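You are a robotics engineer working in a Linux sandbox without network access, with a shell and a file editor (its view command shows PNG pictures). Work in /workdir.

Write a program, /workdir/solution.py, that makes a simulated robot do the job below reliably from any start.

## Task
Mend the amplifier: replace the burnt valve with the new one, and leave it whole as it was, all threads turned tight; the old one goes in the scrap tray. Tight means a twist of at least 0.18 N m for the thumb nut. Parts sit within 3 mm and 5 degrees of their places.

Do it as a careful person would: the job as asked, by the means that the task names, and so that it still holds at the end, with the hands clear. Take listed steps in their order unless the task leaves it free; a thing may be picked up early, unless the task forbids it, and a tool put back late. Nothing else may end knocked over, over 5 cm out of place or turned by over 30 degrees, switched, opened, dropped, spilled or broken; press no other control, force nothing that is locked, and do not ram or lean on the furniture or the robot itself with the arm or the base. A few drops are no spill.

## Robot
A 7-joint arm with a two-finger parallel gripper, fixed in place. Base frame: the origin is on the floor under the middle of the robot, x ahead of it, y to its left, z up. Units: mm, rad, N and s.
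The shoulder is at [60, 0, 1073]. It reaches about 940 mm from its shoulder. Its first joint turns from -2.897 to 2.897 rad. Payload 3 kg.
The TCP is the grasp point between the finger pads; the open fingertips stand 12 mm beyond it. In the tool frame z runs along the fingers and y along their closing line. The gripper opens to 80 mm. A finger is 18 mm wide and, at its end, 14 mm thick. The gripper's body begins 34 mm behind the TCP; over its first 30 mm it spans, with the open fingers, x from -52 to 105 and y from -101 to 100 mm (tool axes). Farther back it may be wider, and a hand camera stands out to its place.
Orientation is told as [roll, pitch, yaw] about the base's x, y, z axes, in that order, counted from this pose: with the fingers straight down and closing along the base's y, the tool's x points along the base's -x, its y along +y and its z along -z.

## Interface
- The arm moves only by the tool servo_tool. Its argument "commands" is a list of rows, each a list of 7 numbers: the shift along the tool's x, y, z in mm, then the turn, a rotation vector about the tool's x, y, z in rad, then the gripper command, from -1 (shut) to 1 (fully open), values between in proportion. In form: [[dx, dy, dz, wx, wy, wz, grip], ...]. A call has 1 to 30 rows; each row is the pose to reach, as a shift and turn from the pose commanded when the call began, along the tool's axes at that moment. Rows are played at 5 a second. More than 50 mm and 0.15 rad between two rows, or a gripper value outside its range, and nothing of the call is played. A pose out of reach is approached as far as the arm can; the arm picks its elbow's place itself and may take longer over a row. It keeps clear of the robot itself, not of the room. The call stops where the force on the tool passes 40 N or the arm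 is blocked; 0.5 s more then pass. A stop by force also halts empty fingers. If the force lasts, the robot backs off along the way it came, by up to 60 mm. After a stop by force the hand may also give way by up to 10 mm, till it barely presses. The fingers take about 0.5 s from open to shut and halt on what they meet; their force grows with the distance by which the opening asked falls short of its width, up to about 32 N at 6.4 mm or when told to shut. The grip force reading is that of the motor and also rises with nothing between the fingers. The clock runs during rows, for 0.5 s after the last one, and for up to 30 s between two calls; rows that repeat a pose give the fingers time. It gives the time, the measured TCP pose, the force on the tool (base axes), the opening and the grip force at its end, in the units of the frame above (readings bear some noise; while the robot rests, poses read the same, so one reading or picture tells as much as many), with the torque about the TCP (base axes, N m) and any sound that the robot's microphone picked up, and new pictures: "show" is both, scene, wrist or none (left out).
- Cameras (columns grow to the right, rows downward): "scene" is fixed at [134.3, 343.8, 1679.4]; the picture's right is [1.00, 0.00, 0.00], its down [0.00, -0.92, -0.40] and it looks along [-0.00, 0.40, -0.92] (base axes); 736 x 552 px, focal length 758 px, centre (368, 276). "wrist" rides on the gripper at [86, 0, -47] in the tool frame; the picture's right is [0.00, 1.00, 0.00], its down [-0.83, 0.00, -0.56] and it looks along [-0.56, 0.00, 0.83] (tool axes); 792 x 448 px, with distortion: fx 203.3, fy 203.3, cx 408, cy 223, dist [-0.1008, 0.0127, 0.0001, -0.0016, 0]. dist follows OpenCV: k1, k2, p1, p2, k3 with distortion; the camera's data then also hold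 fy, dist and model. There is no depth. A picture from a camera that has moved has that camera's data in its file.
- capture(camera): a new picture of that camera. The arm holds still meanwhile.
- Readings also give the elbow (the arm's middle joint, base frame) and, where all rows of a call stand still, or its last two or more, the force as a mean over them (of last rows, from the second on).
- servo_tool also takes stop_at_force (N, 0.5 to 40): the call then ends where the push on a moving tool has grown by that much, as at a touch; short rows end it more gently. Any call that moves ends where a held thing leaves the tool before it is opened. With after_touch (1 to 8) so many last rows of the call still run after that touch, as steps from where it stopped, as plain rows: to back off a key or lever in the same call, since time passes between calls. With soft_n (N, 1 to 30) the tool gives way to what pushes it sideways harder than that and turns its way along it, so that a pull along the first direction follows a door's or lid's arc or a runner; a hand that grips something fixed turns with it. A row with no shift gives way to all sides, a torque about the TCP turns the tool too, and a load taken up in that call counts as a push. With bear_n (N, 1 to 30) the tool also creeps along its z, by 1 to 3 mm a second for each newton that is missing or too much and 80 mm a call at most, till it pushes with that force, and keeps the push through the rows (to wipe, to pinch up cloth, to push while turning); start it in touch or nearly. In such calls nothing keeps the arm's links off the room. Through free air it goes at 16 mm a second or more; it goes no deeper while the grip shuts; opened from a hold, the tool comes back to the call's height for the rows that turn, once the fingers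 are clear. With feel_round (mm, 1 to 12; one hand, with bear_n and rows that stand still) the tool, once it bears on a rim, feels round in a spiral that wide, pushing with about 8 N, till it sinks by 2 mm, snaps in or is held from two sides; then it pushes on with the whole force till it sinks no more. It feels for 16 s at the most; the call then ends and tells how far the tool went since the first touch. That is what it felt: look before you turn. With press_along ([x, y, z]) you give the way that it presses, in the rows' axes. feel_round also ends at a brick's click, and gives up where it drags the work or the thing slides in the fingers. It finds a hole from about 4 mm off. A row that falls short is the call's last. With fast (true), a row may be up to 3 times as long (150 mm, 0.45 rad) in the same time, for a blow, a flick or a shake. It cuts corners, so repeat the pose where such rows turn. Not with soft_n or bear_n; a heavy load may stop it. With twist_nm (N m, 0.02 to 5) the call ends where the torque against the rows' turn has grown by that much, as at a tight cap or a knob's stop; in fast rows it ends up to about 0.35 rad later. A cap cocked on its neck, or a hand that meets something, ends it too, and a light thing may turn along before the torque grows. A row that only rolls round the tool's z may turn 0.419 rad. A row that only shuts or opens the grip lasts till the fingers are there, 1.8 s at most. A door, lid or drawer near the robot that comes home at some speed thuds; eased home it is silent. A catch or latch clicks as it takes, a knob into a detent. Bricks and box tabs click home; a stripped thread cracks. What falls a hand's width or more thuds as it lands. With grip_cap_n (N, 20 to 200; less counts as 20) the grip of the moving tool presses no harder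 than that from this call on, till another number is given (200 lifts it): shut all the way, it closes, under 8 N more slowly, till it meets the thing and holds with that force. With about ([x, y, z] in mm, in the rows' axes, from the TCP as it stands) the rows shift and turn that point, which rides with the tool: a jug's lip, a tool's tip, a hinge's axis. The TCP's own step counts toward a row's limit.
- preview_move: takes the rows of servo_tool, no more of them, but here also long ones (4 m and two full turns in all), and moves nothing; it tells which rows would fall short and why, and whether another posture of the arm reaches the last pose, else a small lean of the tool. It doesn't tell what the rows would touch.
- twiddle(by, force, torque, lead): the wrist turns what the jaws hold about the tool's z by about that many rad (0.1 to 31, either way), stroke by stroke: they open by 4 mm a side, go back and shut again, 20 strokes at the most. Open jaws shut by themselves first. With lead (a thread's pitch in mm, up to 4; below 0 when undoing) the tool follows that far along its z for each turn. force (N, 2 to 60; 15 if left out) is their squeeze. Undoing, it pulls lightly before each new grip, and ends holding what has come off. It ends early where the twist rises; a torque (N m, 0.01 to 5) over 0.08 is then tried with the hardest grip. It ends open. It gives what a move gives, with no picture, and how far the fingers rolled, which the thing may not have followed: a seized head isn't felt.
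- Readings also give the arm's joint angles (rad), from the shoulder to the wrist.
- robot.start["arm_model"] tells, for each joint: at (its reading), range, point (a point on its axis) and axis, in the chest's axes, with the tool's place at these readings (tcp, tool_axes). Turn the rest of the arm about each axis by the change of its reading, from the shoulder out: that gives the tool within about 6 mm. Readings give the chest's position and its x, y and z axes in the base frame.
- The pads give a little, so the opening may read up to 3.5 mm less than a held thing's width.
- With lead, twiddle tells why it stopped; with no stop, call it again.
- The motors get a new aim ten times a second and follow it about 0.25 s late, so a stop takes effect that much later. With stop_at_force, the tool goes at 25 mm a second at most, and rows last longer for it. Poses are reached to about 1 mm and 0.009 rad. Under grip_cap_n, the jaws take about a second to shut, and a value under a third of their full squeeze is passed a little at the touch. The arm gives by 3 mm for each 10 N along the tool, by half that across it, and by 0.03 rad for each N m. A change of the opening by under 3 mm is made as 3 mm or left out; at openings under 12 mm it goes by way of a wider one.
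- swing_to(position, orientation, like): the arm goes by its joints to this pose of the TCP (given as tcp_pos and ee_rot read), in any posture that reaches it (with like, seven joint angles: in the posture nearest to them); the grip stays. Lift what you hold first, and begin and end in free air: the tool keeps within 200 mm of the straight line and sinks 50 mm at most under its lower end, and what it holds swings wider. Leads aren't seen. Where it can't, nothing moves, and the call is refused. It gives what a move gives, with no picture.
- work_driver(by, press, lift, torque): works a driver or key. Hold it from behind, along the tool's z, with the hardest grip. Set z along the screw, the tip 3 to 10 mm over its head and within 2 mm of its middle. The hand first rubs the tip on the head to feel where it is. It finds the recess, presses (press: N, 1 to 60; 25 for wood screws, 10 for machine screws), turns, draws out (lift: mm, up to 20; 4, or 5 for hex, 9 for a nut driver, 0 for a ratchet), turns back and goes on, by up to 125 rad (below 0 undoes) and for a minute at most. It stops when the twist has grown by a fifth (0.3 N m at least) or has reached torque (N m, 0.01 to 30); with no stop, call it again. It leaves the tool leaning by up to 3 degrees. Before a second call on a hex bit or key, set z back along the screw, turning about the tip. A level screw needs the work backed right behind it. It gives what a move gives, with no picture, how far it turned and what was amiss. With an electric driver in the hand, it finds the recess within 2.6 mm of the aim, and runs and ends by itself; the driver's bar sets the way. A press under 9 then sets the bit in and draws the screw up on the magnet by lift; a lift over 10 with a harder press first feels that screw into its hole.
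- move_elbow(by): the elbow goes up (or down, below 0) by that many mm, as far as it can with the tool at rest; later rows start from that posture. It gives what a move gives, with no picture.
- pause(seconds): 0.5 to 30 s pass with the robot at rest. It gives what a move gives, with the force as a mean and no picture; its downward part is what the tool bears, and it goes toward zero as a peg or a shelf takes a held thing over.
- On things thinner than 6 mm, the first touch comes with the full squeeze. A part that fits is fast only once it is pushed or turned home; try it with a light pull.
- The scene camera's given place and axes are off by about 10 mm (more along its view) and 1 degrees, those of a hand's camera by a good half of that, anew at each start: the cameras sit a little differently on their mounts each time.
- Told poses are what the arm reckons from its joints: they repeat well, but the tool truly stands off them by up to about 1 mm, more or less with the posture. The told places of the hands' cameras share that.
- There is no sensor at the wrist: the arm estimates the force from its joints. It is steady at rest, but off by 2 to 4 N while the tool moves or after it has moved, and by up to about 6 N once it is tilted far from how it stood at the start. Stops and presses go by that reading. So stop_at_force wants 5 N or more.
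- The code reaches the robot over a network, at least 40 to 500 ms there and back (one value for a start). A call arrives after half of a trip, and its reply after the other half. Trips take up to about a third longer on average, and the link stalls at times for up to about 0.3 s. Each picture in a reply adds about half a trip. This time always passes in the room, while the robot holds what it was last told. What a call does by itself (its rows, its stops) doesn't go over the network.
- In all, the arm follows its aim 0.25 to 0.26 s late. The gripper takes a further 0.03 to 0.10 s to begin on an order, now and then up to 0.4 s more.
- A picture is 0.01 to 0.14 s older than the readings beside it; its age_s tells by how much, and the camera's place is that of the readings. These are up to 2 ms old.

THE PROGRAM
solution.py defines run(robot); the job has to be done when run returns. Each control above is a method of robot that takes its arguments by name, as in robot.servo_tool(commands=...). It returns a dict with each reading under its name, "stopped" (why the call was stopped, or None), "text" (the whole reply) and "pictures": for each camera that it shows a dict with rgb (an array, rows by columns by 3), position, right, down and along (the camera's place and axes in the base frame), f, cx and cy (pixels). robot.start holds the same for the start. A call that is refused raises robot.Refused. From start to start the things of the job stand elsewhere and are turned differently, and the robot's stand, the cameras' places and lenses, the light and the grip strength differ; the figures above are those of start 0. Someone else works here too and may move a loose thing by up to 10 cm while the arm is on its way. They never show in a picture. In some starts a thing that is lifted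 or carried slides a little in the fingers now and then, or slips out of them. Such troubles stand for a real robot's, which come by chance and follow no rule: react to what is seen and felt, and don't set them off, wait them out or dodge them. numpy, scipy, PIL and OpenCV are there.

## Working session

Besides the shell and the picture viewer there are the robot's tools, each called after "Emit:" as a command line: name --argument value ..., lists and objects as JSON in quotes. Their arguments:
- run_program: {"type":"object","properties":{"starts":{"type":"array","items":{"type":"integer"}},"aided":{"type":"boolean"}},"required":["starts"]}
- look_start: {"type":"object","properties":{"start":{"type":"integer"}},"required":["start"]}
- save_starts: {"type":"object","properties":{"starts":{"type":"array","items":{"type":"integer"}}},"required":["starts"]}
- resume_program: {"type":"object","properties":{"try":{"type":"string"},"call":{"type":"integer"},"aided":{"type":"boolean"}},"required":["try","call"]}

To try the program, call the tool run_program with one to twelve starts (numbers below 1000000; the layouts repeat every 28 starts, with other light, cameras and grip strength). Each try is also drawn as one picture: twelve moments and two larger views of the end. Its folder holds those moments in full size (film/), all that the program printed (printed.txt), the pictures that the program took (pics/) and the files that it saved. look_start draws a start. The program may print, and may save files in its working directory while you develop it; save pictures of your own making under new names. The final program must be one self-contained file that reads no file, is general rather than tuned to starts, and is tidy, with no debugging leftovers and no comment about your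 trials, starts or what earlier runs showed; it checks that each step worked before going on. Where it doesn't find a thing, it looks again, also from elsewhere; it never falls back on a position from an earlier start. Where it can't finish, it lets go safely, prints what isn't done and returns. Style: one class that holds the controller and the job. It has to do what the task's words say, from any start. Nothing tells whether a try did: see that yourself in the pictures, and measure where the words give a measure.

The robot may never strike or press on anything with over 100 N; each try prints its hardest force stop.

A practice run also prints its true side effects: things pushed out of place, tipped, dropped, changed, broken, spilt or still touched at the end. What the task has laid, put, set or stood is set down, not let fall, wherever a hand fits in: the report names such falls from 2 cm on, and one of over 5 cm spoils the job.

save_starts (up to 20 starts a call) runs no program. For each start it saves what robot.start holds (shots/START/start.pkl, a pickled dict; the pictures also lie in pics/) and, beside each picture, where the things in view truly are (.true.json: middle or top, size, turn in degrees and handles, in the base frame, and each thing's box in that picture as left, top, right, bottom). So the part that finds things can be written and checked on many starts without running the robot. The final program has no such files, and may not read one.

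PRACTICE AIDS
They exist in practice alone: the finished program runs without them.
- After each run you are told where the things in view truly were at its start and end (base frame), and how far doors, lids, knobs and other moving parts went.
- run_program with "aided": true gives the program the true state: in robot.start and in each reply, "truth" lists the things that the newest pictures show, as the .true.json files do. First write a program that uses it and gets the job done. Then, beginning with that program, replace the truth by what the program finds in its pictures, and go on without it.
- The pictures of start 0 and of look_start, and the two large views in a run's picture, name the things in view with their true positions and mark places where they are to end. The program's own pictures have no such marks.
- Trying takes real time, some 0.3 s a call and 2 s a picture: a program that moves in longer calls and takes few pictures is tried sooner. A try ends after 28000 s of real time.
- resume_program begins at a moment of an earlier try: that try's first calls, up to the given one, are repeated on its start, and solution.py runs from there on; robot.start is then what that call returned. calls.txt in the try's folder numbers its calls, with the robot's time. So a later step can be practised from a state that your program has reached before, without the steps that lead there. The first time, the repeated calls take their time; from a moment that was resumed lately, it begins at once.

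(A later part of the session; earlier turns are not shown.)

```bash
cd /workdir; ls; wc -l dev/p1.py dev/p2.py dev/p3.py; cat dev/build.sh; cat dev/p2.py
```

```text
dev
pics
runs
shots
solution.py
start0
v
  257 dev/p1.py
  257 dev/p2.py
 1116 dev/p3.py
 1630 total
#!/bin/bash
cd /workdir; cat dev/p1.py dev/p2.py dev/p3.py > dev/sol.py
if [ "$1" = final ]; then cp dev/sol.py solution.py; else cat dev/sol.py dev/wrap.py $1 > solution.py; fi
python -c "import solution" && wc -l dev/sol.py


def skin(blocks, spacing):
    """Points spread over the faces of boxes."""
    clouds = []
    for box in blocks:
        axes = [np.linspace(-1, 1, int(2 * half / spacing) + 2) for half in box.half]
        grid = np.stack(np.meshgrid(*axes), -1).reshape(-1, 3)
        clouds.append(carry(box.pose, grid[abs(grid).max(1) == 1] * box.half))
    return np.vstack(clouds)


def clearance(points, blocks):
    """The least distance from points to boxes, negative inside one."""
    least = 99.
    for box in blocks:
        outside = abs(carry(inv(box.pose), points)) - box.half
        outside = outside[outside.max(1) < max(least, 0)]
        if len(outside):
            least = min(least, (norm(outside.clip(0), axis=1) + outside.max(1).clip(max=0)).min())
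    return least


def rod(radius, heights):
    """Boxes that together nearly fill an upright cylinder."""
    return [block((-.87 * radius, .87 * radius), (-radius / 2, radius / 2), heights, turn(z=k * math.pi / 3))
            for k in range(3)]


def between_pads(pose):
    """A part's pose in the tool frame, once the flat pads have centred and squared it.
    The x axis of a part that lies across the fingers points away from the palm."""
    z = pose[:3, 2] * (1, 0, 1) / norm(pose[[0, 2], 2])
    y = (0, math.copysign(1, -z[0] if abs(z[0]) > .7 else pose[1, 1]), 0)
    squared = shift(pose[0, 3], 0, pose[2, 3])
    squared[:3, :3] = np.c_[np.cross(y, z), y, z]
    return squared


def upright_tilt(pose):
    """The tilt of the hand at which a part stands upright, from the part's pose in the tool frame."""
    return math.atan2(pose[0, 2], -pose[2, 2])


def overhead(x, y, z, yaw, tilt=0.):
    """A tool pose with the fingers down and the camera looking toward yaw."""
    return shift(x, y, z) @ turn(z=yaw) @ turn(y=tilt) @ FINGERS_DOWN


def valve_grip(at, slope=0., short=0., roll=0., flip=0):
    """A tool pose across a valve, that far from its foot and short of its axis. The fingers slope toward the foot,
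    and the camera is on the dome's side unless the hand is flipped."""
    return (shift(z=at) @ turn(z=math.pi + roll) @ shift(x=short) @ turn(y=-math.pi / 2 - slope)
            @ turn(z=flip * math.pi))


def finger_blocks(opening):
    return [block((-9, 9), (side * (opening / 2 + inner), side * (opening / 2 + outer)), z) for side in (-1, 1)
            for inner, outer, z in ((0, 14, (-10, FINGERTIP)), (2, 23, (-22, -10)), (6, 31, (-34, -22)))]


def hand_points(opening):
    return np.vstack([skin(finger_blocks(opening), 4), HAND_BODY])


def lying(x, y, floor, yaw):
    """The pose of a valve on its side."""
    return shift(x, y, floor + VALVE.level) @ turn(z=yaw) @ VALVE.rest


def brownness(view, pose):
    """The ratio of red to blue in a valve's glass, against that of the whole picture."""
    seen = view.eye @ pose
    across = np.cross(seen[:3, 2], seen[:3, 3])
    glass = [carry(seen, (0, 0, z)) + across * k / norm(across) for z in range(44, 72, 2) for k in range(-6, 7, 3)]
    inside, whole = (np.median((rgb[..., 0] + 8) / (rgb[..., 2] + 8))
                     for rgb in (colours(view, project(view, np.array(glass))[None]), view.rgb))
    return inside / whole


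def tone_likeness(view, rgb, tone):
    """How near colours come to a tone: a brightness, a redness and a yellowness against the whole picture's."""
    red, green, blue = np.log((rgb + 10) / (np.median(view.rgb[::4, ::4], (0, 1)) + 10)).transpose(2, 0, 1)
    return np.exp(-.5 * norm((np.stack([green, red - green, green - blue], 2) - tone) / (.4, .12, .25), axis=2) ** 2)


def burnt_likeness(view, poses):
    """How well the burnt valve's black base, brown glass and white dome show in a view, for each of some poses."""
    foot, along = ((view.eye @ poses)[:, None, :3, k] for k in (3, 2))
    across, score = np.cross(along, foot), 1
    across /= norm(across, axis=2, keepdims=True)
    for heights, tone in (((14, 19), BLACK), ((30, 42, 56, 70), BROWN), ((80, 85), WHITE)):
        z, side = np.array(list(itertools.product(heights, (-9, 0, 9)))).T[..., None]
        points = foot + z * along + side * across + np.sqrt(13 ** 2 - side ** 2) * np.cross(along, across)
        rgb = colours(view, project(view, points.reshape(-1, 3)).reshape(len(poses), -1, 2))
        score = score * tone_likeness(view, rgb, tone).mean(1)
    return np.cbrt(score)


def burnt_valve_matches(views, area):
    """The likeliest poses of the burnt valve, lying, leaning or standing on bench or deck, each with its promise."""
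    matches, solid = [], np.vstack([lathe((9, 0)), VALVE_BASE[0], VALVE_DOME[0]])
    for floor, tilt in itertools.product((0, DECK), (0, 45, 60, 75, 92, 110, 125, 140)):
        rest, brown = turn(y=math.radians(tilt)) @ shift(z=-48), 0
        for view in views:
            rgb, points, valid = ground_plan(view, floor - carry(rest, solid)[:, 2].min(), area, 4)
            brown += cv2.blur(tone_likeness(view, rgb, BROWN) * valid, (5, 5))
        brown *= (abs(carry(inv(CHASSIS.pose), points)) < CHASSIS.half)[..., :2].all(2) == (floor == DECK)
        places = np.array([shift(*point) for point in points.reshape(-1, 3)[np.argsort(-brown.ravel())[:200]]])
        poses = (places[:, None] @ [turn(z=yaw) @ rest for yaw in (VALVE.yaws if tilt else [0])]).reshape(-1, 4, 4)
        score = np.mean([burnt_likeness(view, poses) for view in views], 0)
        matches.append((poses[score.argmax()], score.max() * (1.15 if tilt in (0, 92) else 1), views[0]))
    return sorted(matches, key=lambda match: -match[1])[:4]


def amplifier_likeness(view, poses):
    """How well the dark and light patches of the amplifier match a view, for each of some poses."""
    points, darkness = AMPLIFIER_SHADES[:, :3], AMPLIFIER_SHADES[:, 3]
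    seen = shade(colours(view, np.array([project(view, carry(view.eye @ pose, points)) for pose in poses])), DARK)
    return seen @ (darkness - darkness.mean()) / len(darkness) / darkness.std() / np.sqrt(seen.var(1) + .01)


def nut_solids(seen):
    """The nut as a camera sees it, given its pose in the camera's frame: brass, with the nearer end of its bore."""
    return [(KNURL, 1), (COLLAR, 1), (lathe((2.4, 16 if seen[:3, 2] @ seen[:3, 3] < 0 else 0)), 0)]


def middle(name, pose):
    """The point by which a thing's place is reckoned."""
    return (pose @ inv(PARTS[name].rest))[:3, 3]


def leeway(points, area):
    """How far the points stay inside a level area."""
    low, high = np.transpose(area)
    return min((points[:, :2] - low).min(), (high - points[:, :2]).min())


BLACK, BROWN, WHITE = (-1.05, .03, -.03), (-.9, .35, .3), (.3, 0, -.03)
FINGERS_DOWN = turn(y=math.pi)
CAMERA_AT, FINGERTIP = (86, 0, -47), 12
PALM = block((-52, 6), (-101, 101), (-110, -37))
HAND_BODY = np.vstack([
    skin([block((-54, 34), (-103, 103), (-70, -32)), block((34, 110), (-24, 24), (-70, -32))], 10),
    skin([block((-54, 34), (-103, 103), (-110, -70)), block((-55, 55), (-55, 55), (-230, -110))], 25)])
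TILT_RANGE = (-.5, .87)  # how far the hand can tilt with its fingertips on the bench
MAST = (-159, 180)  # where the robot's own mast stands, in the base frame
LOOKOUT, UPRIGHT = (-.3, 0, 2.1, 0, 1.3, 0), (-.1, 0, .4, 0, .3, 0)  # postures, without the first joint

# The amplifier and its surroundings.
DECK, CAGE_TOP, CRUISE = 58, 150, 290
SOCKET = shift(36, 0, 47)
SEATS = {'nut': shift(z=CAGE_TOP), 'cage': shift(z=DECK), 'burnt valve': SOCKET, 'new valve': SOCKET}
THREAD_PITCH, THREAD_LENGTH, TIGHT = .8, 5.5, .18
THREAD_ANGLE = THREAD_LENGTH / THREAD_PITCH * math.tau
DECK_AREA = ((-135, 135), (-38, 122))
CHASSIS = block(*DECK_AREA, (0, DECK))
AMPLIFIER = [CHASSIS, block((2, 60), (-56, -38), (0, 44)),
             block((64, 118), (64, 112), (DECK, 106)), block((-124, -54), (62, 114), (DECK, 120)),
             block((-14, 14), (74, 102), (DECK, 110)), block((-50, -22), (-14, 14), (DECK, 128))]
STUD = block((-2.5, 2.5), (-2.5, 2.5), (DECK, 163))
BENCH = block((-700, 900), (-210, 500), (-60, 0))
NEIGHBOURS = block((465, 900), (-210, 300), (0, 50))
FREE_BENCH = ((-165, 430), (-195, 115))
SEARCH_AREA = ((-200, 480), (-240, 200))

# Places for the hand camera: x, y, z, yaw and, for some, tilt.
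OVERVIEW, FRONT_VIEW = (0, -150, 370, 1.57), (0, -250, 250, 1.57, -.5)
BENCH_VIEWS = [(20, -130, 300, 1.57), (290, -130, 300, 1.57)]
SPARE_VIEWS = [(150, -200, 280, 1.57), (340, 20, 280, 3.), (-110, -120, 280, .6), (90, 40, 320, 3.75),
               (-70, 50, 310, -.7)]
CALIBRATION_VIEWS = [(-110, -70, 290, .3), FRONT_VIEW, (120, -30, 290, 3.), (80, 60, 310, 3.9),
                     (-30, -20, 310, 1.57, .35), (-70, 50, 310, -.7)] + BENCH_VIEWS

# How the hand holds the parts, and the room that it needs at the tray and at a lying valve.
NUT_HOLD, CAGE_HOLD, VALVE_HOLD = 17, 77, valve_grip(65, .14)
TRAY_ROOM = skin([block((-80, 80), (-60, 60), (0, 55)), block((-70, 70), (-110, 110), (50, 120)),
                  block((-150, 150), (-35, 35), (50, 120))], 15)
VALVE_ROOM = np.vstack([carry(hold, hand_points(44)[::3]) for hold in (VALVE_HOLD, valve_grip(45, flip=1))])

# Holds on the loose nut, each with a cost: the plain ones, and for tight corners those with the very tips or a lean.
NUT_HOLDS = ([(overhead(0, 0, NUT_HOLD, 0, tilt), 0) for tilt in (*TILT_RANGE, -.25, 0, .3, .65)]
             + [(overhead(math.copysign(9, tilt), 0, NUT_HOLD, 0, tilt), 25) for tilt in (*TILT_RANGE, .65)]
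             + [(overhead(0, 0, NUT_HOLD + 1, 0) @ turn(x=lean), 15) for lean in (-.13, .13)])
MOST_SKEW = .28  # how far the nut's axis may lean toward a finger for the pads to square it

# Holds on a lying valve, each with a cost: those fit for the socket, others that lift it, and those on its crown.
READY_HOLDS = [(valve_grip(at, slope, 1.5), abs(at - 63) / 8 + abs(slope - .14) * 10)
               for at in (60, 63, 66, 69) for slope in (.08, .14)]
LIFTING_HOLDS, CROWN_HOLDS = (
    [(valve_grip(at, slope, short, roll, flip), abs(at - 45) / 20 + abs(slope) * 4 + abs(roll) * 10)
     for at in (21, 40, 47, 54, 61, 68, 75) for slope in (-.45, -.3, -.15, 0, .15, .3, .45) for flip in (0, 1)
     for short, roll in depths] for depths in ([(3, 0), (6, -.15), (6, .15)], [(17, 0), (10, -.35), (10, .35)]))
STANDING_HOLDS = [(turn(z=yaw) @ valve_grip(68, .45), 0) for yaw in np.radians(range(0, 360, 15))]

VALVE_BASE, VALVE_PLATE = (lathe((16, 11), (16, 32)), DARK), (lathe((8.5, 40), (8.5, 74)), DARK)
VALVE_DOME = (lathe((14.3, 77), *[(14.3 * math.cos(a), 80 + 12 * math.sin(a)) for a in np.linspace(0, 1.5, 8)]), None)
KNURL, COLLAR = lathe((12.4, 6), (12.4, 16)), lathe((6.7, 0), (6.7, 6))
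NUT_RESTS = [(0, 11), (math.pi, 5), (.65, 12.3), (math.pi / 2, 12.4)]  # tilt, and height of the knurl's middle
CAGE_BLOCK = block((-60, 60), (-27, 27), (0, 92))
HOLDER_BLOCK = block((-30, 30), (-30, 30), (0, 18))

# A thing fills its blocks and shows the outlines of its faces, unless its core hides them. From above it shows
# a pattern in its tint, at a level over what it rests on; rest is its pose seen from the pattern's middle.
# Standoffs say how far above and beside it the camera goes for a close look. Grip is the opening asked to hold it:
# only a little under its width, so that the fingers can't fling it away should it slip. Loose is the opening that
# goes round it, and berth is the place near which it is best set aside.
VALVE = SimpleNamespace(
    grip=21, blocks=[block((-10, 10), (-10, 10), (0, 11)), block((-14, 14), (-15, 15), (11, 91))],
    faces=[VALVE_BASE, VALVE_PLATE, VALVE_DOME], standoffs=[(210, 45), (260, 45)],
    core=rod(14.5, (12, 31)) + rod(7, (33, 76)) + rod(12.5, (78, 84)),
    tint=DARK, level=15.5, rest=turn(y=math.pi / 2 + .035) @ shift(z=-40.5), yaws=np.radians(range(0, 360, 10)),
    pattern=[((-44, 56), (-23, 23), 0), ((-38, -29), (-9, 9), .45), ((-10, 35), (-13.5, 13.5), .25),
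             ((-30, -8), (-16, 16), 1), ((-8, 36), (-10, 10), .55), ((-7, -1), (-6, 6), .3)])
BURNT_VALVE = SimpleNamespace(**dict(
    vars(VALVE), faces=[(lathe((16, 11), (16, 32), (14.3, 77)), None), VALVE_DOME], standoffs=[(200, 100), (250, 100)]))
NUT = SimpleNamespace(
    grip=20.5, loose=38, berth=(90, -120), blocks=[block((-11, 11), (-11, 11), (0, 16))], faces=[(KNURL, YELLOW)],
    core=[], standoffs=[(150, 100), (200, 125), (250, 145)], tint=YELLOW, level=11, rest=shift(z=-11), yaws=[0.],
    pattern=[((-21, 21), (-21, 21), 0), ((-13, 13), (-6, 6), 1), ((-6, 6), (-13, 13), 1), ((-10, 10), (-10, 10), 1)])
CAGE = SimpleNamespace(
    grip=52.5, loose=74, berth=(-90, -120), blocks=[CAGE_BLOCK], faces=[(corners(CAGE_BLOCK), DARK)], core=[],
    standoffs=[(205, 45)], tint=DARK, level=85, rest=shift(z=-85), yaws=np.radians(range(0, 180, 6)),
    pattern=[((-76, 76), (-42, 42), 0), ((-62, 62), (-29, 29), 1)])
TRAY = SimpleNamespace(
    blocks=[block((-75, 75), (-55, 55), (0, 2))] + [block((70 * k, 75 * k), (-55, 55), (0, 30)) for k in (-1, 1)]
    + [block((-75, 75), (50 * k, 55 * k), (0, 30)) for k in (-1, 1)],
    faces=[(np.vstack([lathe((13, 0), (14.5, 30)) + [60 * a, 40 * b, 0] for a in (-1, 1) for b in (-1, 1)]), RED)],
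    core=[], standoffs=[(268, 45)], tint=RED, level=22, rest=shift(z=-22), yaws=np.radians(range(0, 180, 6)),
    pattern=[((-90, 90), (-70, 70), 0), ((-75, 75), (-55, 55), 1)])
HOLDER = SimpleNamespace(
    blocks=[HOLDER_BLOCK], faces=[(corners(HOLDER_BLOCK), WOOD)], core=[],
    tint=WOOD, level=16, rest=shift(z=-16), yaws=np.radians(range(0, 90, 10)),
    pattern=[((-42, 42), (-42, 42), 0), ((-30, 30), (-30, 30), 1), ((-9, 9), (-9, 9), np.nan)])
PARTS = {'cage': CAGE, 'tray': TRAY, 'holder': HOLDER, 'new valve': VALVE, 'burnt valve': BURNT_VALVE, 'nut': NUT}

# The outlines that show of a part between the fingers. The new valve's base is dark only on its top rim.
HELD_FACES = {'cage': CAGE.faces, 'nut': NUT.faces + [(lathe((2.4, 16)), DARK)],
              'burnt valve': [VALVE_BASE, VALVE_DOME], 'new valve': [(lathe((16, 31)), DARK), VALVE_DOME]}

# Ways in which a part may have slid between the fingers, in the tool frame.
VALVE_SLIDES = [turn(y=swing) @ shift(x, 0, z) for swing in (0, .45, .9, 1.35) for x in (0, -14) for z in (0, 12)]
SLIDES = {'cage': [shift(z=z) for z in (0, 12, 24)], 'nut': [shift()],
          'burnt valve': VALVE_SLIDES, 'new valve': VALVE_SLIDES}

# The closed amplifier as it shows in a picture: its outlines, and patches with their darkness.
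CLOSED_CAGE = placed(shift(z=DECK), [CAGE_BLOCK])
AMPLIFIER_FACES = [(KNURL + [0, 0, CAGE_TOP], YELLOW), (corners(CLOSED_CAGE[0]), DARK),
                   (corners(block(*DECK_AREA, (DECK, DECK))), None),
                   (corners(block((-135, 135), (-38, -38), (8, DECK))), BEIGE)]
AMPLIFIER_SHADES = np.array([
    (a, b, z, darkness) for x, y, z, darkness in (
        ((-55, 55), (18, 24), CAGE_TOP, 1), ((-55, 55), (-24, -18), CAGE_TOP, 1), ((-57, -30), (-24, 24), CAGE_TOP, 1),
        ((30, 57), (-24, 24), CAGE_TOP, 1), ((68, 114), (74, 100), 106, 1), ((-120, -58), (74, 100), 120, 1),
        ((85, 130), (-33, 30), DECK, 0), ((-130, -85), (-33, 30), DECK, 0), ((-50, -20), (108, 118), DECK, 0),
        ((25, 55), (108, 118), DECK, 0), ((-125, 125), (-38, -38), 50, -.3), ((-125, 125), (-90, -70), 0, -.2))
    for a in np.linspace(*x, 6) for b in np.linspace(*y, 3)])
```

```bash
cd /workdir; sed -n 1,480p dev/p3.py
```

```text
class Mender:
    """Controls the arm and does the job."""

    def __init__(self, robot):
        self.robot = robot
        self.reply = robot.start
        self.arm = robot.start['arm_model']
        self.limits = np.array(self.arm['range'])
        self.chest = shift(*robot.start['chest position']) @ np.block(
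            [[np.array(robot.start['chest axes']).T, np.zeros((3, 1))], [np.zeros((1, 3)), 1]])
        self.frame = np.eye(4)             # the amplifier in the robot's base frame
        self.mount = np.eye(4)             # the hand camera's true pose, seen from its told pose
        self.bias = np.eye(4)              # the shift that makes what it shows agree with what the hand felt
        self.opening = 80.                 # the opening last asked of the jaws
        self.side = None                   # how the hand comes at the valve socket
        self.touches = 0                   # how often the fingers have centred on the screwed-on nut
        self.home = {}                     # the poses of cage and valve as the hand found them on the amplifier
        self.where = {}                    # the poses of the things that are not in the hand
        self.lost = {'new valve', 'tray'}  # the things that have to be looked for
        self.mounted = {'nut', 'cage', 'burnt valve'}
        self.fitted = set()                # those of the mounted parts that were put on and checked
        self.scrapped = False              # whether the burnt valve lies in the tray
        self.snapped = False               # whether the valve was heard to snap home
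        self.held = None                   # the name of the part in the hand
        self.in_hand = None                # its pose in the tool frame

    # ---- Readings

    @property
    def tool(self):
        pose = shift(*self.reply['tcp_pos'])
        pose[:3, :3] = Rotation.from_euler('xyz', self.reply['ee_rot']).as_matrix()
        return inv(self.frame) @ pose @ FINGERS_DOWN

    @property
    def load(self):
        """The pose of the part in the hand."""
        return self.tool @ self.in_hand

    @property
    def gripping(self):
        return self.reply['grip_width'] > self.opening + .8

    def view(self, picture, on_hand=True, of_load=False):
        told = shift(*picture['position'])
        told[:3, :3] = Rotation.from_matrix(np.array([picture[k] for k in ('right', 'down', 'along')]).T).as_matrix()
        eye = inv(self.bias @ told @ self.mount if on_hand else told) @ self.frame
        hand = finger_blocks(self.reply['grip_width']) + [PALM]
        if self.held and not of_load:
            hand += placed(self.in_hand, PARTS[self.held].blocks)
        return SimpleNamespace(
            rgb=picture['rgb'].astype(np.float32), told=told, eye=eye,
            focal=np.array([picture['f'], picture.get('fy', picture['f'])]),
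            centre=np.array([picture['cx'], picture['cy']]), dist=picture.get('dist', [0.] * 5),
            hand=placed(eye @ self.tool, hand) if on_hand else [])

    def look(self, camera='wrist', of_load=False):
        return self.view(self.robot.capture(camera=camera)['pictures'][camera], camera == 'wrist', of_load)

    # ---- The arm's kinematics

    def links(self, joints):
        """The tool's pose, and each joint's axis and a point on it."""
        pose, axes, points = inv(self.frame) @ self.chest, [], []
        for angle, at, axis, point in zip(joints, self.arm['at'], self.arm['axis'], self.arm['point']):
            axes.append(pose[:3, :3] @ axis)
            points.append(carry(pose, point))
            step = turn(*np.multiply(axis, angle - at))
            step[:3, 3] = point - step[:3, :3] @ point
            pose = pose @ step
        tool = shift(*self.arm['tcp'])
        tool[:3, :3] = np.array(self.arm['tool_axes']).T
        return pose @ tool, np.array(axes), np.array(points)

    @property
    def shoulder(self):
        return carry(inv(self.frame) @ self.chest, self.arm['point'][0])

    def outward(self, x, y):
        """The direction from the shoulder to a place."""
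        return math.atan2(y - self.shoulder[1], x - self.shoulder[0])

    def raised(self, pose, height):
        """A tool pose lifted to a height, and moved outward where the elbow could not fold enough."""
        lift = max(0, height - pose[2, 3])
        way = (carry(pose, (0, 0, -210)) - self.shoulder)[:2]
        return shift(*way / norm(way) * np.clip(370 - norm(way), 0, lift * .6), lift) @ pose

    def posture(self, goal, seed=None):
        """Joint angles that reach a pose well inside their ranges, or None."""
        middle, half = self.limits.mean(1), np.ptp(self.limits, axis=1) / 2
        x, y, _ = (self.frame @ goal)[:3, 3] - self.chest[:3, 3] - self.arm['point'][0]
        wrists = [0] if goal[2, 2] < -.7 else [-1.8, 1.8]
        seeds = [[math.atan2(y, x), .3, 0, 1.9, wrist, .9, roll] for wrist in wrists for roll in (-2.7, -.8, 1.1)]
        best, least = None, np.inf
        for joints in np.array(seeds if seed is None else [seed], float):
            for step in range(45):
                tool, axes, points = self.links(joints)
                miss = np.r_[(goal - tool)[:3, 3] / 300, rotvec(goal @ inv(tool))]
                slope = np.vstack([np.cross(axes, tool[:3, 3] - points).T / 300, axes.T])
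                inverse = slope.T @ inv(slope @ slope.T + 1e-3 * np.eye(6))
                strain = (joints - middle) / half
                relax = (-strain ** 9 * [1, 1, 1, 0, 1, 1, 1] - [0, 0, .4 * joints[2], 0, 0, 0, 0]) * .4 * (step < 36)
                change = inverse @ miss + relax - inverse @ (slope @ relax)
                joints = np.clip(joints + change / max(1, abs(change).max() / .4), *(self.limits + [.03, -.03]).T)
            cost = (strain ** 10).sum() + .1 * joints[2] ** 2
            if norm(miss) < .003 and cost < least:
                best, least = joints, cost
        return best

    def arm_points(self, joints):
        """Points on the forearm and wrist."""
        tool, _, points = self.links(joints)
        spine = np.vstack([np.linspace(points[3], points[5], 8), np.linspace(points[5], carry(tool, (0, 0, -210)), 3)])
        ball = np.array([p for p in itertools.product((-1, 0, 1), repeat=3) if any(p)])
        return (spine[:, None] + 62 * ball / norm(ball, axis=1, keepdims=True)).reshape(-1, 3)

    def ease(self, pose):
        """How far the joints stay from their limits, and the elbow from lying over, on the way down to a pose.
        0 if the pose is out of reach."""
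        hover = shift(z=45) @ pose
        joints = self.posture(hover)
        if joints is None:
            return 0.
        way = [self.posture(at, joints) for at in (pose, *(self.raised(hover, hover[2, 3] + z) for z in (60, 160)))]
        if any(q is None for q in way):
            return 0.
        way = np.array(way + [joints])
        return min(abs(way[..., None] - self.limits).min(), max(.01, 1 - abs(way[:, 2]).max()))

    def choose(self, options):
        """Of (score, tool poses, result) options, the result of the best that the arm reaches, at ease if it can."""
        ranked, strained = sorted(options, key=lambda option: -option[0]), None
        for _, poses, result in ranked[:30] + ranked[30::len(ranked) // 90 + 1]:
            ease = min(map(self.ease, poses))
            if ease > .15:
                return result
            if ease and strained is None:
                strained = result
        return strained

    def obstacles(self, *ignored):
        """Boxes round all that stands on the bench and behind it."""
        behind = max([128.] + [max(corners(b)[:, 1]) + 5 for b in self.blocks_of('tray')])
        leaflet = block((-300, 900), (0, 200), (0, 310), shift(y=behind) @ turn(x=-.45))
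        things = [b for name in self.where if name not in ignored for b in self.blocks_of(name)]
        return AMPLIFIER + [STUD, NEIGHBOURS, leaflet] + things

    def blocks_of(self, name):
        return placed(self.where[name], PARTS[name].blocks) if name in self.where else []

    # ---- Motion

    def play(self, rows, **options):
        """Plays rows of shifts and turns in the tool frame. Returns whether they ran to their end."""
        commands = [[*map(float, row), self.opening / 40 - 1] for row in rows]
        self.reply = self.robot.servo_tool(commands=commands, **options)
        self.snapped |= 'snap' in self.reply['text']
        return not self.reply['stopped']

    def jaws(self, opening):
        self.opening = float(opening)
        self.play(np.zeros((2, 6)))

    def nudge(self, x=0., y=0., z=0., yaw=0., **options):
        """A small step from the commanded pose, along the amplifier's axes."""
        axes = self.tool[:3, :3].T
        return self.play([np.r_[axes @ (x, y, z), axes @ (0, 0, yaw)]], **options)

    def move(self, goal, step=30., **options):
        """Goes straight to a pose. Returns whether nothing stopped the arm."""
        for _ in range(8):
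            way = inv(self.tool) @ goal
            way = np.r_[way[:3, 3], rotvec(way)]
            count = max(1, math.ceil(max(norm(way[:3]) / step, norm(way[3:]) / .14)))
            if not self.play([way * k / count for k in range(1, min(count, 30) + 1)], **options):
                return False
            if count <= 30:
                break
        return True

    def miss(self, goal):
        """How far the tool is from a pose, with a degree counted as a millimetre."""
        way = inv(self.tool) @ goal
        return max(norm(way[:3, 3]), math.degrees(norm(rotvec(way))))

    def arrive(self, goal, within=1.5):
        """Goes straight to a pose through free air and settles there."""
        for _ in range(4):
            if self.miss(goal) < within or not self.move(goal):
                break
        self.check_grip()
        if self.miss(goal) > 4:
            raise RuntimeError('the arm could not reach its goal')

    def feel(self, goal, force=8., step=1.5):
        """Creeps to a pose. Returns whether something stopped the hand twice at the same place."""
        last = None
        for _ in range(5):
            if self.move(goal, step, stop_at_force=force):
                self.check_grip()
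                return False
            self.check_grip()
            if last is not None and norm((self.tool - last)[:3, 3]) < 1:
                break
            last = self.tool
        return True

    def rise(self, height):
        if self.tool[2, 3] < height - 3:
            self.move(shift(z=height - self.tool[2, 3]) @ self.tool)
        self.check_grip()

    def swing(self, joints, goal=None):
        """Goes to a posture with all joints turning evenly, in legs that are short enough to keep to that way.
        Where the robot refuses a leg, the tool follows it in straight steps. A goal is the exact pose to end at."""
        start = np.array(self.reply['joint angles'])
        legs = math.ceil(abs((joints - start) * [1, 1, 1, 1, 1, 1, .4]).max() + 1e-6)
        postures = np.linspace(start, joints, 4 * legs + 1)[1:]
        poses = np.array([self.links(posture)[0] for posture in postures])
        if goal is not None:
            poses[-1] = goal
        for like, steps in zip(postures[3::4], np.split(poses, legs)):
            end = self.frame @ steps[-1]
            try:
                self.reply = self.robot.swing_to(
                    position=end[:3, 3].tolist(), like=like.tolist(),
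                    orientation=Rotation.from_matrix((end @ FINGERS_DOWN)[:3, :3]).as_euler('xyz').tolist())
            except self.robot.Refused:
                all(map(self.move, steps))
            self.check_grip()
            if self.miss(steps[-1]) > 10:
                raise RuntimeError('the arm was stopped on its way')

    def leave_mast(self):
        """Takes the forearm away from the robot's mast, if it is near. From behind the mast it comes over the top."""
        elbow, wrist = carry(self.frame, self.links(self.reply['joint angles'])[2])[[3, 5]] @ (1, 1j, 0)
        mast = (complex(*MAST) - elbow) * abs(wrist - elbow) / (wrist - elbow)  # along the forearm, and to its left
        if mast.real < 100 or mast.imag > 100:
            return
        behind = mast.imag < 50
        self.move(shift(*self.shoulder) @ turn(z=.3 if behind else -.3) @ shift(*-self.shoulder) @ self.tool)
        if behind:
            aside = np.array(self.reply['joint angles']) + (.3, 0, 0, 0, 0, 0, 0)
            for joints in (aside, np.where((1, 0, 1, 0, 0, 0, 1), aside, (0, *UPRIGHT)), (1, *UPRIGHT), (1, *LOOKOUT)):
                self.swing(np.array(joints))

    def cross_to(self, goal, joints):
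        """Goes up and swings over to above a pose, at the lowest height that clears everything.
        Returns whether there was such a way."""
        blocks, points = self.obstacles() + [BENCH], hand_points(self.reply['grip_width'])[::3]
        if self.held:
            points = np.vstack([points, carry(self.in_hand, skin(PARTS[self.held].blocks, 10))])
        lowest = min(self.tool[2, 3], goal[2, 3])
        ends = [(self.tool, self.reply['joint angles']), (goal, joints)]
        tops = list(ends)
        for height in np.arange(lowest, max(lowest + 1, CRUISE + 150), 25):
            for k, (pose, seed) in enumerate(ends):
                above = self.posture(self.raised(pose, height), seed)
                tops[k] = tops[k] if above is None else (self.raised(pose, height), above)
            if any(clearance(np.vstack([carry(self.links(q)[0], points), self.arm_points(q)]), blocks) < 22
                   for q in np.linspace(tops[0][1], tops[1][1], 25)):
                continue
            gaps = [[clearance(carry(pose, points), blocks) for pose in np.linspace(end[0], top[0], 10)]
                    for end, top in zip(ends, tops)]
            if all(min(gap) > min(gap[0] - 3, 10) for gap in gaps):
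                if self.miss(tops[0][0]) > 3:
                    self.move(tops[0][0])
                    self.check_grip()
                self.swing(tops[1][1], tops[1][0])
                return True
        return False

    def travel(self, goal, joints=None, within=1.5):
        """Goes to a pose from above, if need be by way of the middle of the bench."""
        joints = self.posture(goal, joints)
        if joints is None:
            raise RuntimeError('a pose is out of reach')
        if not self.cross_to(goal, joints):
            via = overhead(80, 0, CRUISE + 50, self.outward(80, 0))
            if not (self.cross_to(via, self.posture(via)) and self.cross_to(goal, joints)):
                raise RuntimeError('there is no free way to a pose')
        self.arrive(goal, within)

    def look_from(self, x, y, z, yaw, tilt=0.):
        """A picture with the hand camera at that place, or None if it can't get there."""
        for change in (0, .5, -.5):
            goal = shift(x, y, z) @ overhead(0, 0, 0, yaw + change, tilt) @ shift(*np.negative(CAMERA_AT))
            gap = clearance(carry(goal, hand_points(self.opening)), self.obstacles())
            if gap > 15 and self.posture(goal) is not None:
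                self.travel(goal)
                return self.look()
        return None

    def look_round(self, spots):
        return [view for view in (self.look_from(*spot) for spot in spots) if view]

    def look_at(self, name, place):
        """Up to two close pictures of a thing, from different sides."""
        yaws, views = self.outward(*place[:2]) + np.array([-.6, .6, -1.5, 1.5, -2.4, 2.4]), []
        for (height, aside), yaw in itertools.product(PARTS[name].standoffs, yaws):
            eye = place + (-aside * math.cos(yaw), -aside * math.sin(yaw), height)
            if len(views) < 2 and not hidden((place - eye)[None], placed(shift(*-eye), self.screens(name)), 0)[0]:
                views += self.look_round([(*eye, yaw)])
        return views

    # ---- Finding the amplifier

    def spot_amplifier(self, view):
        """The amplifier's pose in the view's frame of reference, or None. It shows by its nut on the dark cage."""
        eye = inv(view.eye)[:3, 3]
        level = (inv(self.frame) @ self.chest)[2, 3] - 170
        reach = (eye[2] - level) * 1.6
        rgb, points, valid = ground_plan(view, level, [(c - reach, c + reach) for c in eye[:2]], 3)
        score, _ = match_plan(shade(rgb, YELLOW), valid, NUT.pattern, NUT.yaws, 3, .05)
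        best, highest = None, .6
        for cell in peaks(score, 10, .25):
            poses = [shift(*eye + (points[cell] - eye) * scale) @ turn(z=yaw) @ shift(z=-CAGE_TOP - 12)
                     for scale in np.linspace(.7, 1.3, 19) for yaw in np.radians(range(0, 360, 5))]
            match = amplifier_likeness(view, poses)
            if match.max() > .4:
                pose = poses[match.argmax()]
                for _ in range(2):
                    x, share = fit_outlines([view], lambda x, v: v.eye @ pose @ shift(*x[:3]) @ turn(z=x[3]),
                                            AMPLIFIER_FACES, [30, 30, 60, .1], (12, 8, 4, 2), AMPLIFIER + CLOSED_CAGE)
                    pose = pose @ shift(*x[:3]) @ turn(z=x[3])
                if share > highest and amplifier_likeness(view, [pose])[0] > .25:
                    best, highest = pose, share
        return best

    def sightings(self):
        """Yields poses of the amplifier in the base frame, as both cameras show it during a sweep of the arm."""
        self.leave_mast()
        for azimuth in (None, 1.4, .7, 0, -.7, -1.4):
            self.frame, self.where = np.eye(4), {}
            if azimuth is not None:
                self.rise(self.shoulder[2] + 50)
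                self.swing(np.array((azimuth, *LOOKOUT)))
            poses = [self.spot_amplifier(self.look(camera)) for camera in ('scene', 'wrist')]
            yield from [pose for pose in poses if pose is not None]

    def find_amplifier(self):
        """Makes the amplifier the frame of reference."""
        self.side, self.bias, self.lost = None, np.eye(4), {'new valve', 'tray'}
        for self.frame in self.sightings():
            self.where = {name: SEATS[name] for name in self.mounted}
            view = self.look_from(*OVERVIEW)
            pose = view and self.spot_amplifier(view)
            if pose is not None and norm(pose[:3, 3]) < 120:
                self.frame = self.frame @ pose
                if self.calibrate([view] + self.look_round(CALIBRATION_VIEWS)):
                    return self.plan_side()
        raise RuntimeError('the amplifier was not found')

    def calibrate(self, views):
        """Fits the amplifier's pose and the hand camera's mount to views from all round. Returns whether they agree."""
        share = 0
        for count, reaches in ((1, (20, 10)), (2, (10, 6)), (4, (5, 3, 2, 2))):
            x, share = fit_outlines(
                views, lambda x, v: inv(v.told @ self.mount @ motion(x)) @ self.frame @ shift(*x[6:9]) @ turn(z=x[9]),
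                AMPLIFIER_FACES[:count], [5] * 3 + [.01] * 3 + [10] * 3 + [.05], reaches, AMPLIFIER + CLOSED_CAGE)
            self.mount, self.frame = self.mount @ motion(x), self.frame @ shift(*x[6:9]) @ turn(z=x[9])
        if share < .6 or len(views) < 5:
            self.mount = np.eye(4)
            return False
        for view in views:
            view.eye = inv(view.told @ self.mount) @ self.frame
        self.note_things(views[-2:])
        return True

    def correct(self, x=0., y=0., z=0.):
        """Shifts the frame, and with it all that the hand camera shows, to where the hand felt the amplifier."""
        frame = self.frame @ shift(x, y, z)
        self.bias, self.frame = frame @ inv(self.frame) @ self.bias, frame

    def plan_side(self):
        """Chooses the direction from which the hand takes a valve in the socket."""
        best = -np.inf
        blocks = self.obstacles(*self.mounted) + [BENCH]
        for azimuth in np.radians([-35, -42, -50, -57, -87, -92]):
            seat = SOCKET @ turn(z=azimuth + math.pi)
            goal = seat @ VALVE_HOLD
            joints = self.posture(goal)
            if joints is None or self.posture(shift(z=130) @ goal @ shift(z=-60), joints) is None:
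                continue
            hand = np.vstack([carry(goal @ shift(z=-back), hand_points(34)) for back in (0, 30, 60)])
            arm = np.vstack([self.arm_points(joints), carry(shift(*-60 * goal[:3, 2]), self.arm_points(joints))])
            gap = min(clearance(hand, blocks), clearance(arm, blocks) - 5)
            score = min(gap, 5) + 20 * min(.4, abs(joints[:, None] - self.limits).min())
            if gap > 1 and score > best:
                best, self.side = score, SimpleNamespace(seat=seat, joints=joints, points=np.vstack([hand, arm]))
        if self.side is None:
            raise RuntimeError('the valve socket is out of reach')

    # ---- Finding loose things

    def screens(self, name):
        """The boxes that may hide a thing."""
        return AMPLIFIER + (self.blocks_of('cage') if name != 'cage' else [])

    def shelves(self, name):
        """The boxes on whose tops a thing may rest."""
        if name == 'nut':
            return [BENCH, CHASSIS] + self.blocks_of('cage') + self.blocks_of('holder') + self.blocks_of('tray')[:1]
        near = name == 'new valve' and name in self.where and clearance(self.where[name][None, :3, 3], [CHASSIS]) < 40
        return [BENCH, CHASSIS] if near else [BENCH]

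    def refine(self, name, pose, views, reaches=(4, 3, 2), perched=False):
        """Fits a thing's place and yaw to the views, and its height and tilt if it may be perched on something.
        Returns its pose and how well it fits."""
        part, pivot = PARTS[name], middle(name, pose)
        is_round = name not in ('cage', 'tray', 'holder') and abs(pose[2, 2]) > .99
        rise, tilt = (10, .1) if perched else (.3, 1e-6)

        def moved(x):
            return shift(*pivot + x[:3]) @ turn(*x[3:]) @ shift(*-pivot) @ pose

        x, share = fit_outlines(views, lambda x, view: view.eye @ moved(x), part.faces,
                                [5, 5, rise, tilt, tilt, 1e-6 if is_round else .4 if part is NUT else .15], reaches,
                                placed(inv(pose), self.screens(name)) + part.core)
        return moved(x), share

    def orient_nut(self, guess, views):
        """Tells in which way a roughly found nut lies. Returns its pose and how well it fits."""
        x, y, z = middle('nut', self.refine('nut', guess, views, (10, 5, 3))[0])
        places = [carry(view.eye, [(x, y, z)]) for view in views]
        views = [view for view, place in zip(views, places) if in_frame(view, project(view, place))[0]
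                 and not hidden(place, view.hand + placed(view.eye, self.screens('nut')), 0)[0]]
        fits = [(guess, 0.)]
        for tilt, height in NUT_RESTS if views else []:
            for yaw in np.radians(range(0, 360, 45)) if 0 < tilt < math.pi else [0]:
                pose = shift(x, y, guess[2, 3] + height) @ turn(z=yaw) @ turn(y=tilt) @ NUT.rest
                pose, share = self.refine('nut', pose, views, (6, 3, 2))
                fits.append((pose, share * np.mean([likeness(view, pose, nut_solids(view.eye @ pose), YELLOW)
                                                    for view in views]).clip(0) ** 2))
        return max(fits, key=lambda fit: fit[1])

    def examine(self, name, guess, views, view):
        """Fits a thing, roughly found in one of the views, to them all. Returns its pose and how well it fits."""
        if name == 'nut':
            return self.orient_nut(guess, views)
        if name == 'burnt valve':
            return self.refine(name, guess, views, (5, 3, 2), perched=True)
        if name != 'new valve':
            return self.refine(name, guess, views, (10, 5, 3, 2))
        guess = search_outlines(views, guess, jiggles(shift(*carry(guess, (0, 0, 30)))) @ guess, VALVE.faces,
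                                placed(inv(guess), self.screens(name)) + VALVE.core)
        pose, share = self.refine(name, guess, views, (3, 2))
        return pose, 1.25 * share * (brownness(view, pose) < 1.4)

    def matches(self, name, views, area):
        """Yields rough poses of a thing, each with its promise and the view that shows it."""
        part = PARTS[name]
        if 'valve' in name and name not in self.lost:
            yield self.where[name], .45, views[0]
        if name == 'burnt valve':
            yield from burnt_valve_matches(views, area)
            return
        for view, shelf in itertools.product(views, self.shelves(name)):
            rgb, points, valid = ground_plan(view, corners(shelf)[:, 2].max() + part.level, area, 2)
            screens = placed(view.eye, self.screens(name))
            valid &= ~hidden(carry(view.eye, points.reshape(-1, 3)), screens, 0).reshape(valid.shape)
            borne = (abs(carry(inv(shelf.pose), points))[..., :2] < shelf.half[:2]).all(-1)
            if (valid & borne).sum() >= 100:
                score, yaws = match_plan(shade(rgb, part.tint), valid, part.pattern, part.yaws, 2, .08)
                for cell in peaks(score * borne, 3, .3):
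                    yield shift(*points[cell]) @ turn(z=yaws[cell]) @ part.rest, score[cell], view

    def spot(self, name, views, area=SEARCH_AREA):
        """The pose of a loose thing within an area, or None if the views don't show it."""
        best, highest = None, .3
        for guess, promise, view in self.matches(name, views, area) if views else []:
            pose, fit = self.examine(name, guess, views, view)
            if fit * promise > highest:
                best, highest = pose, fit * promise
        if name == 'cage' and best is not None and best[:3, 0] @ self.where[name][:3, 0] < 0:
            return best @ turn(z=math.pi)
        return best
```

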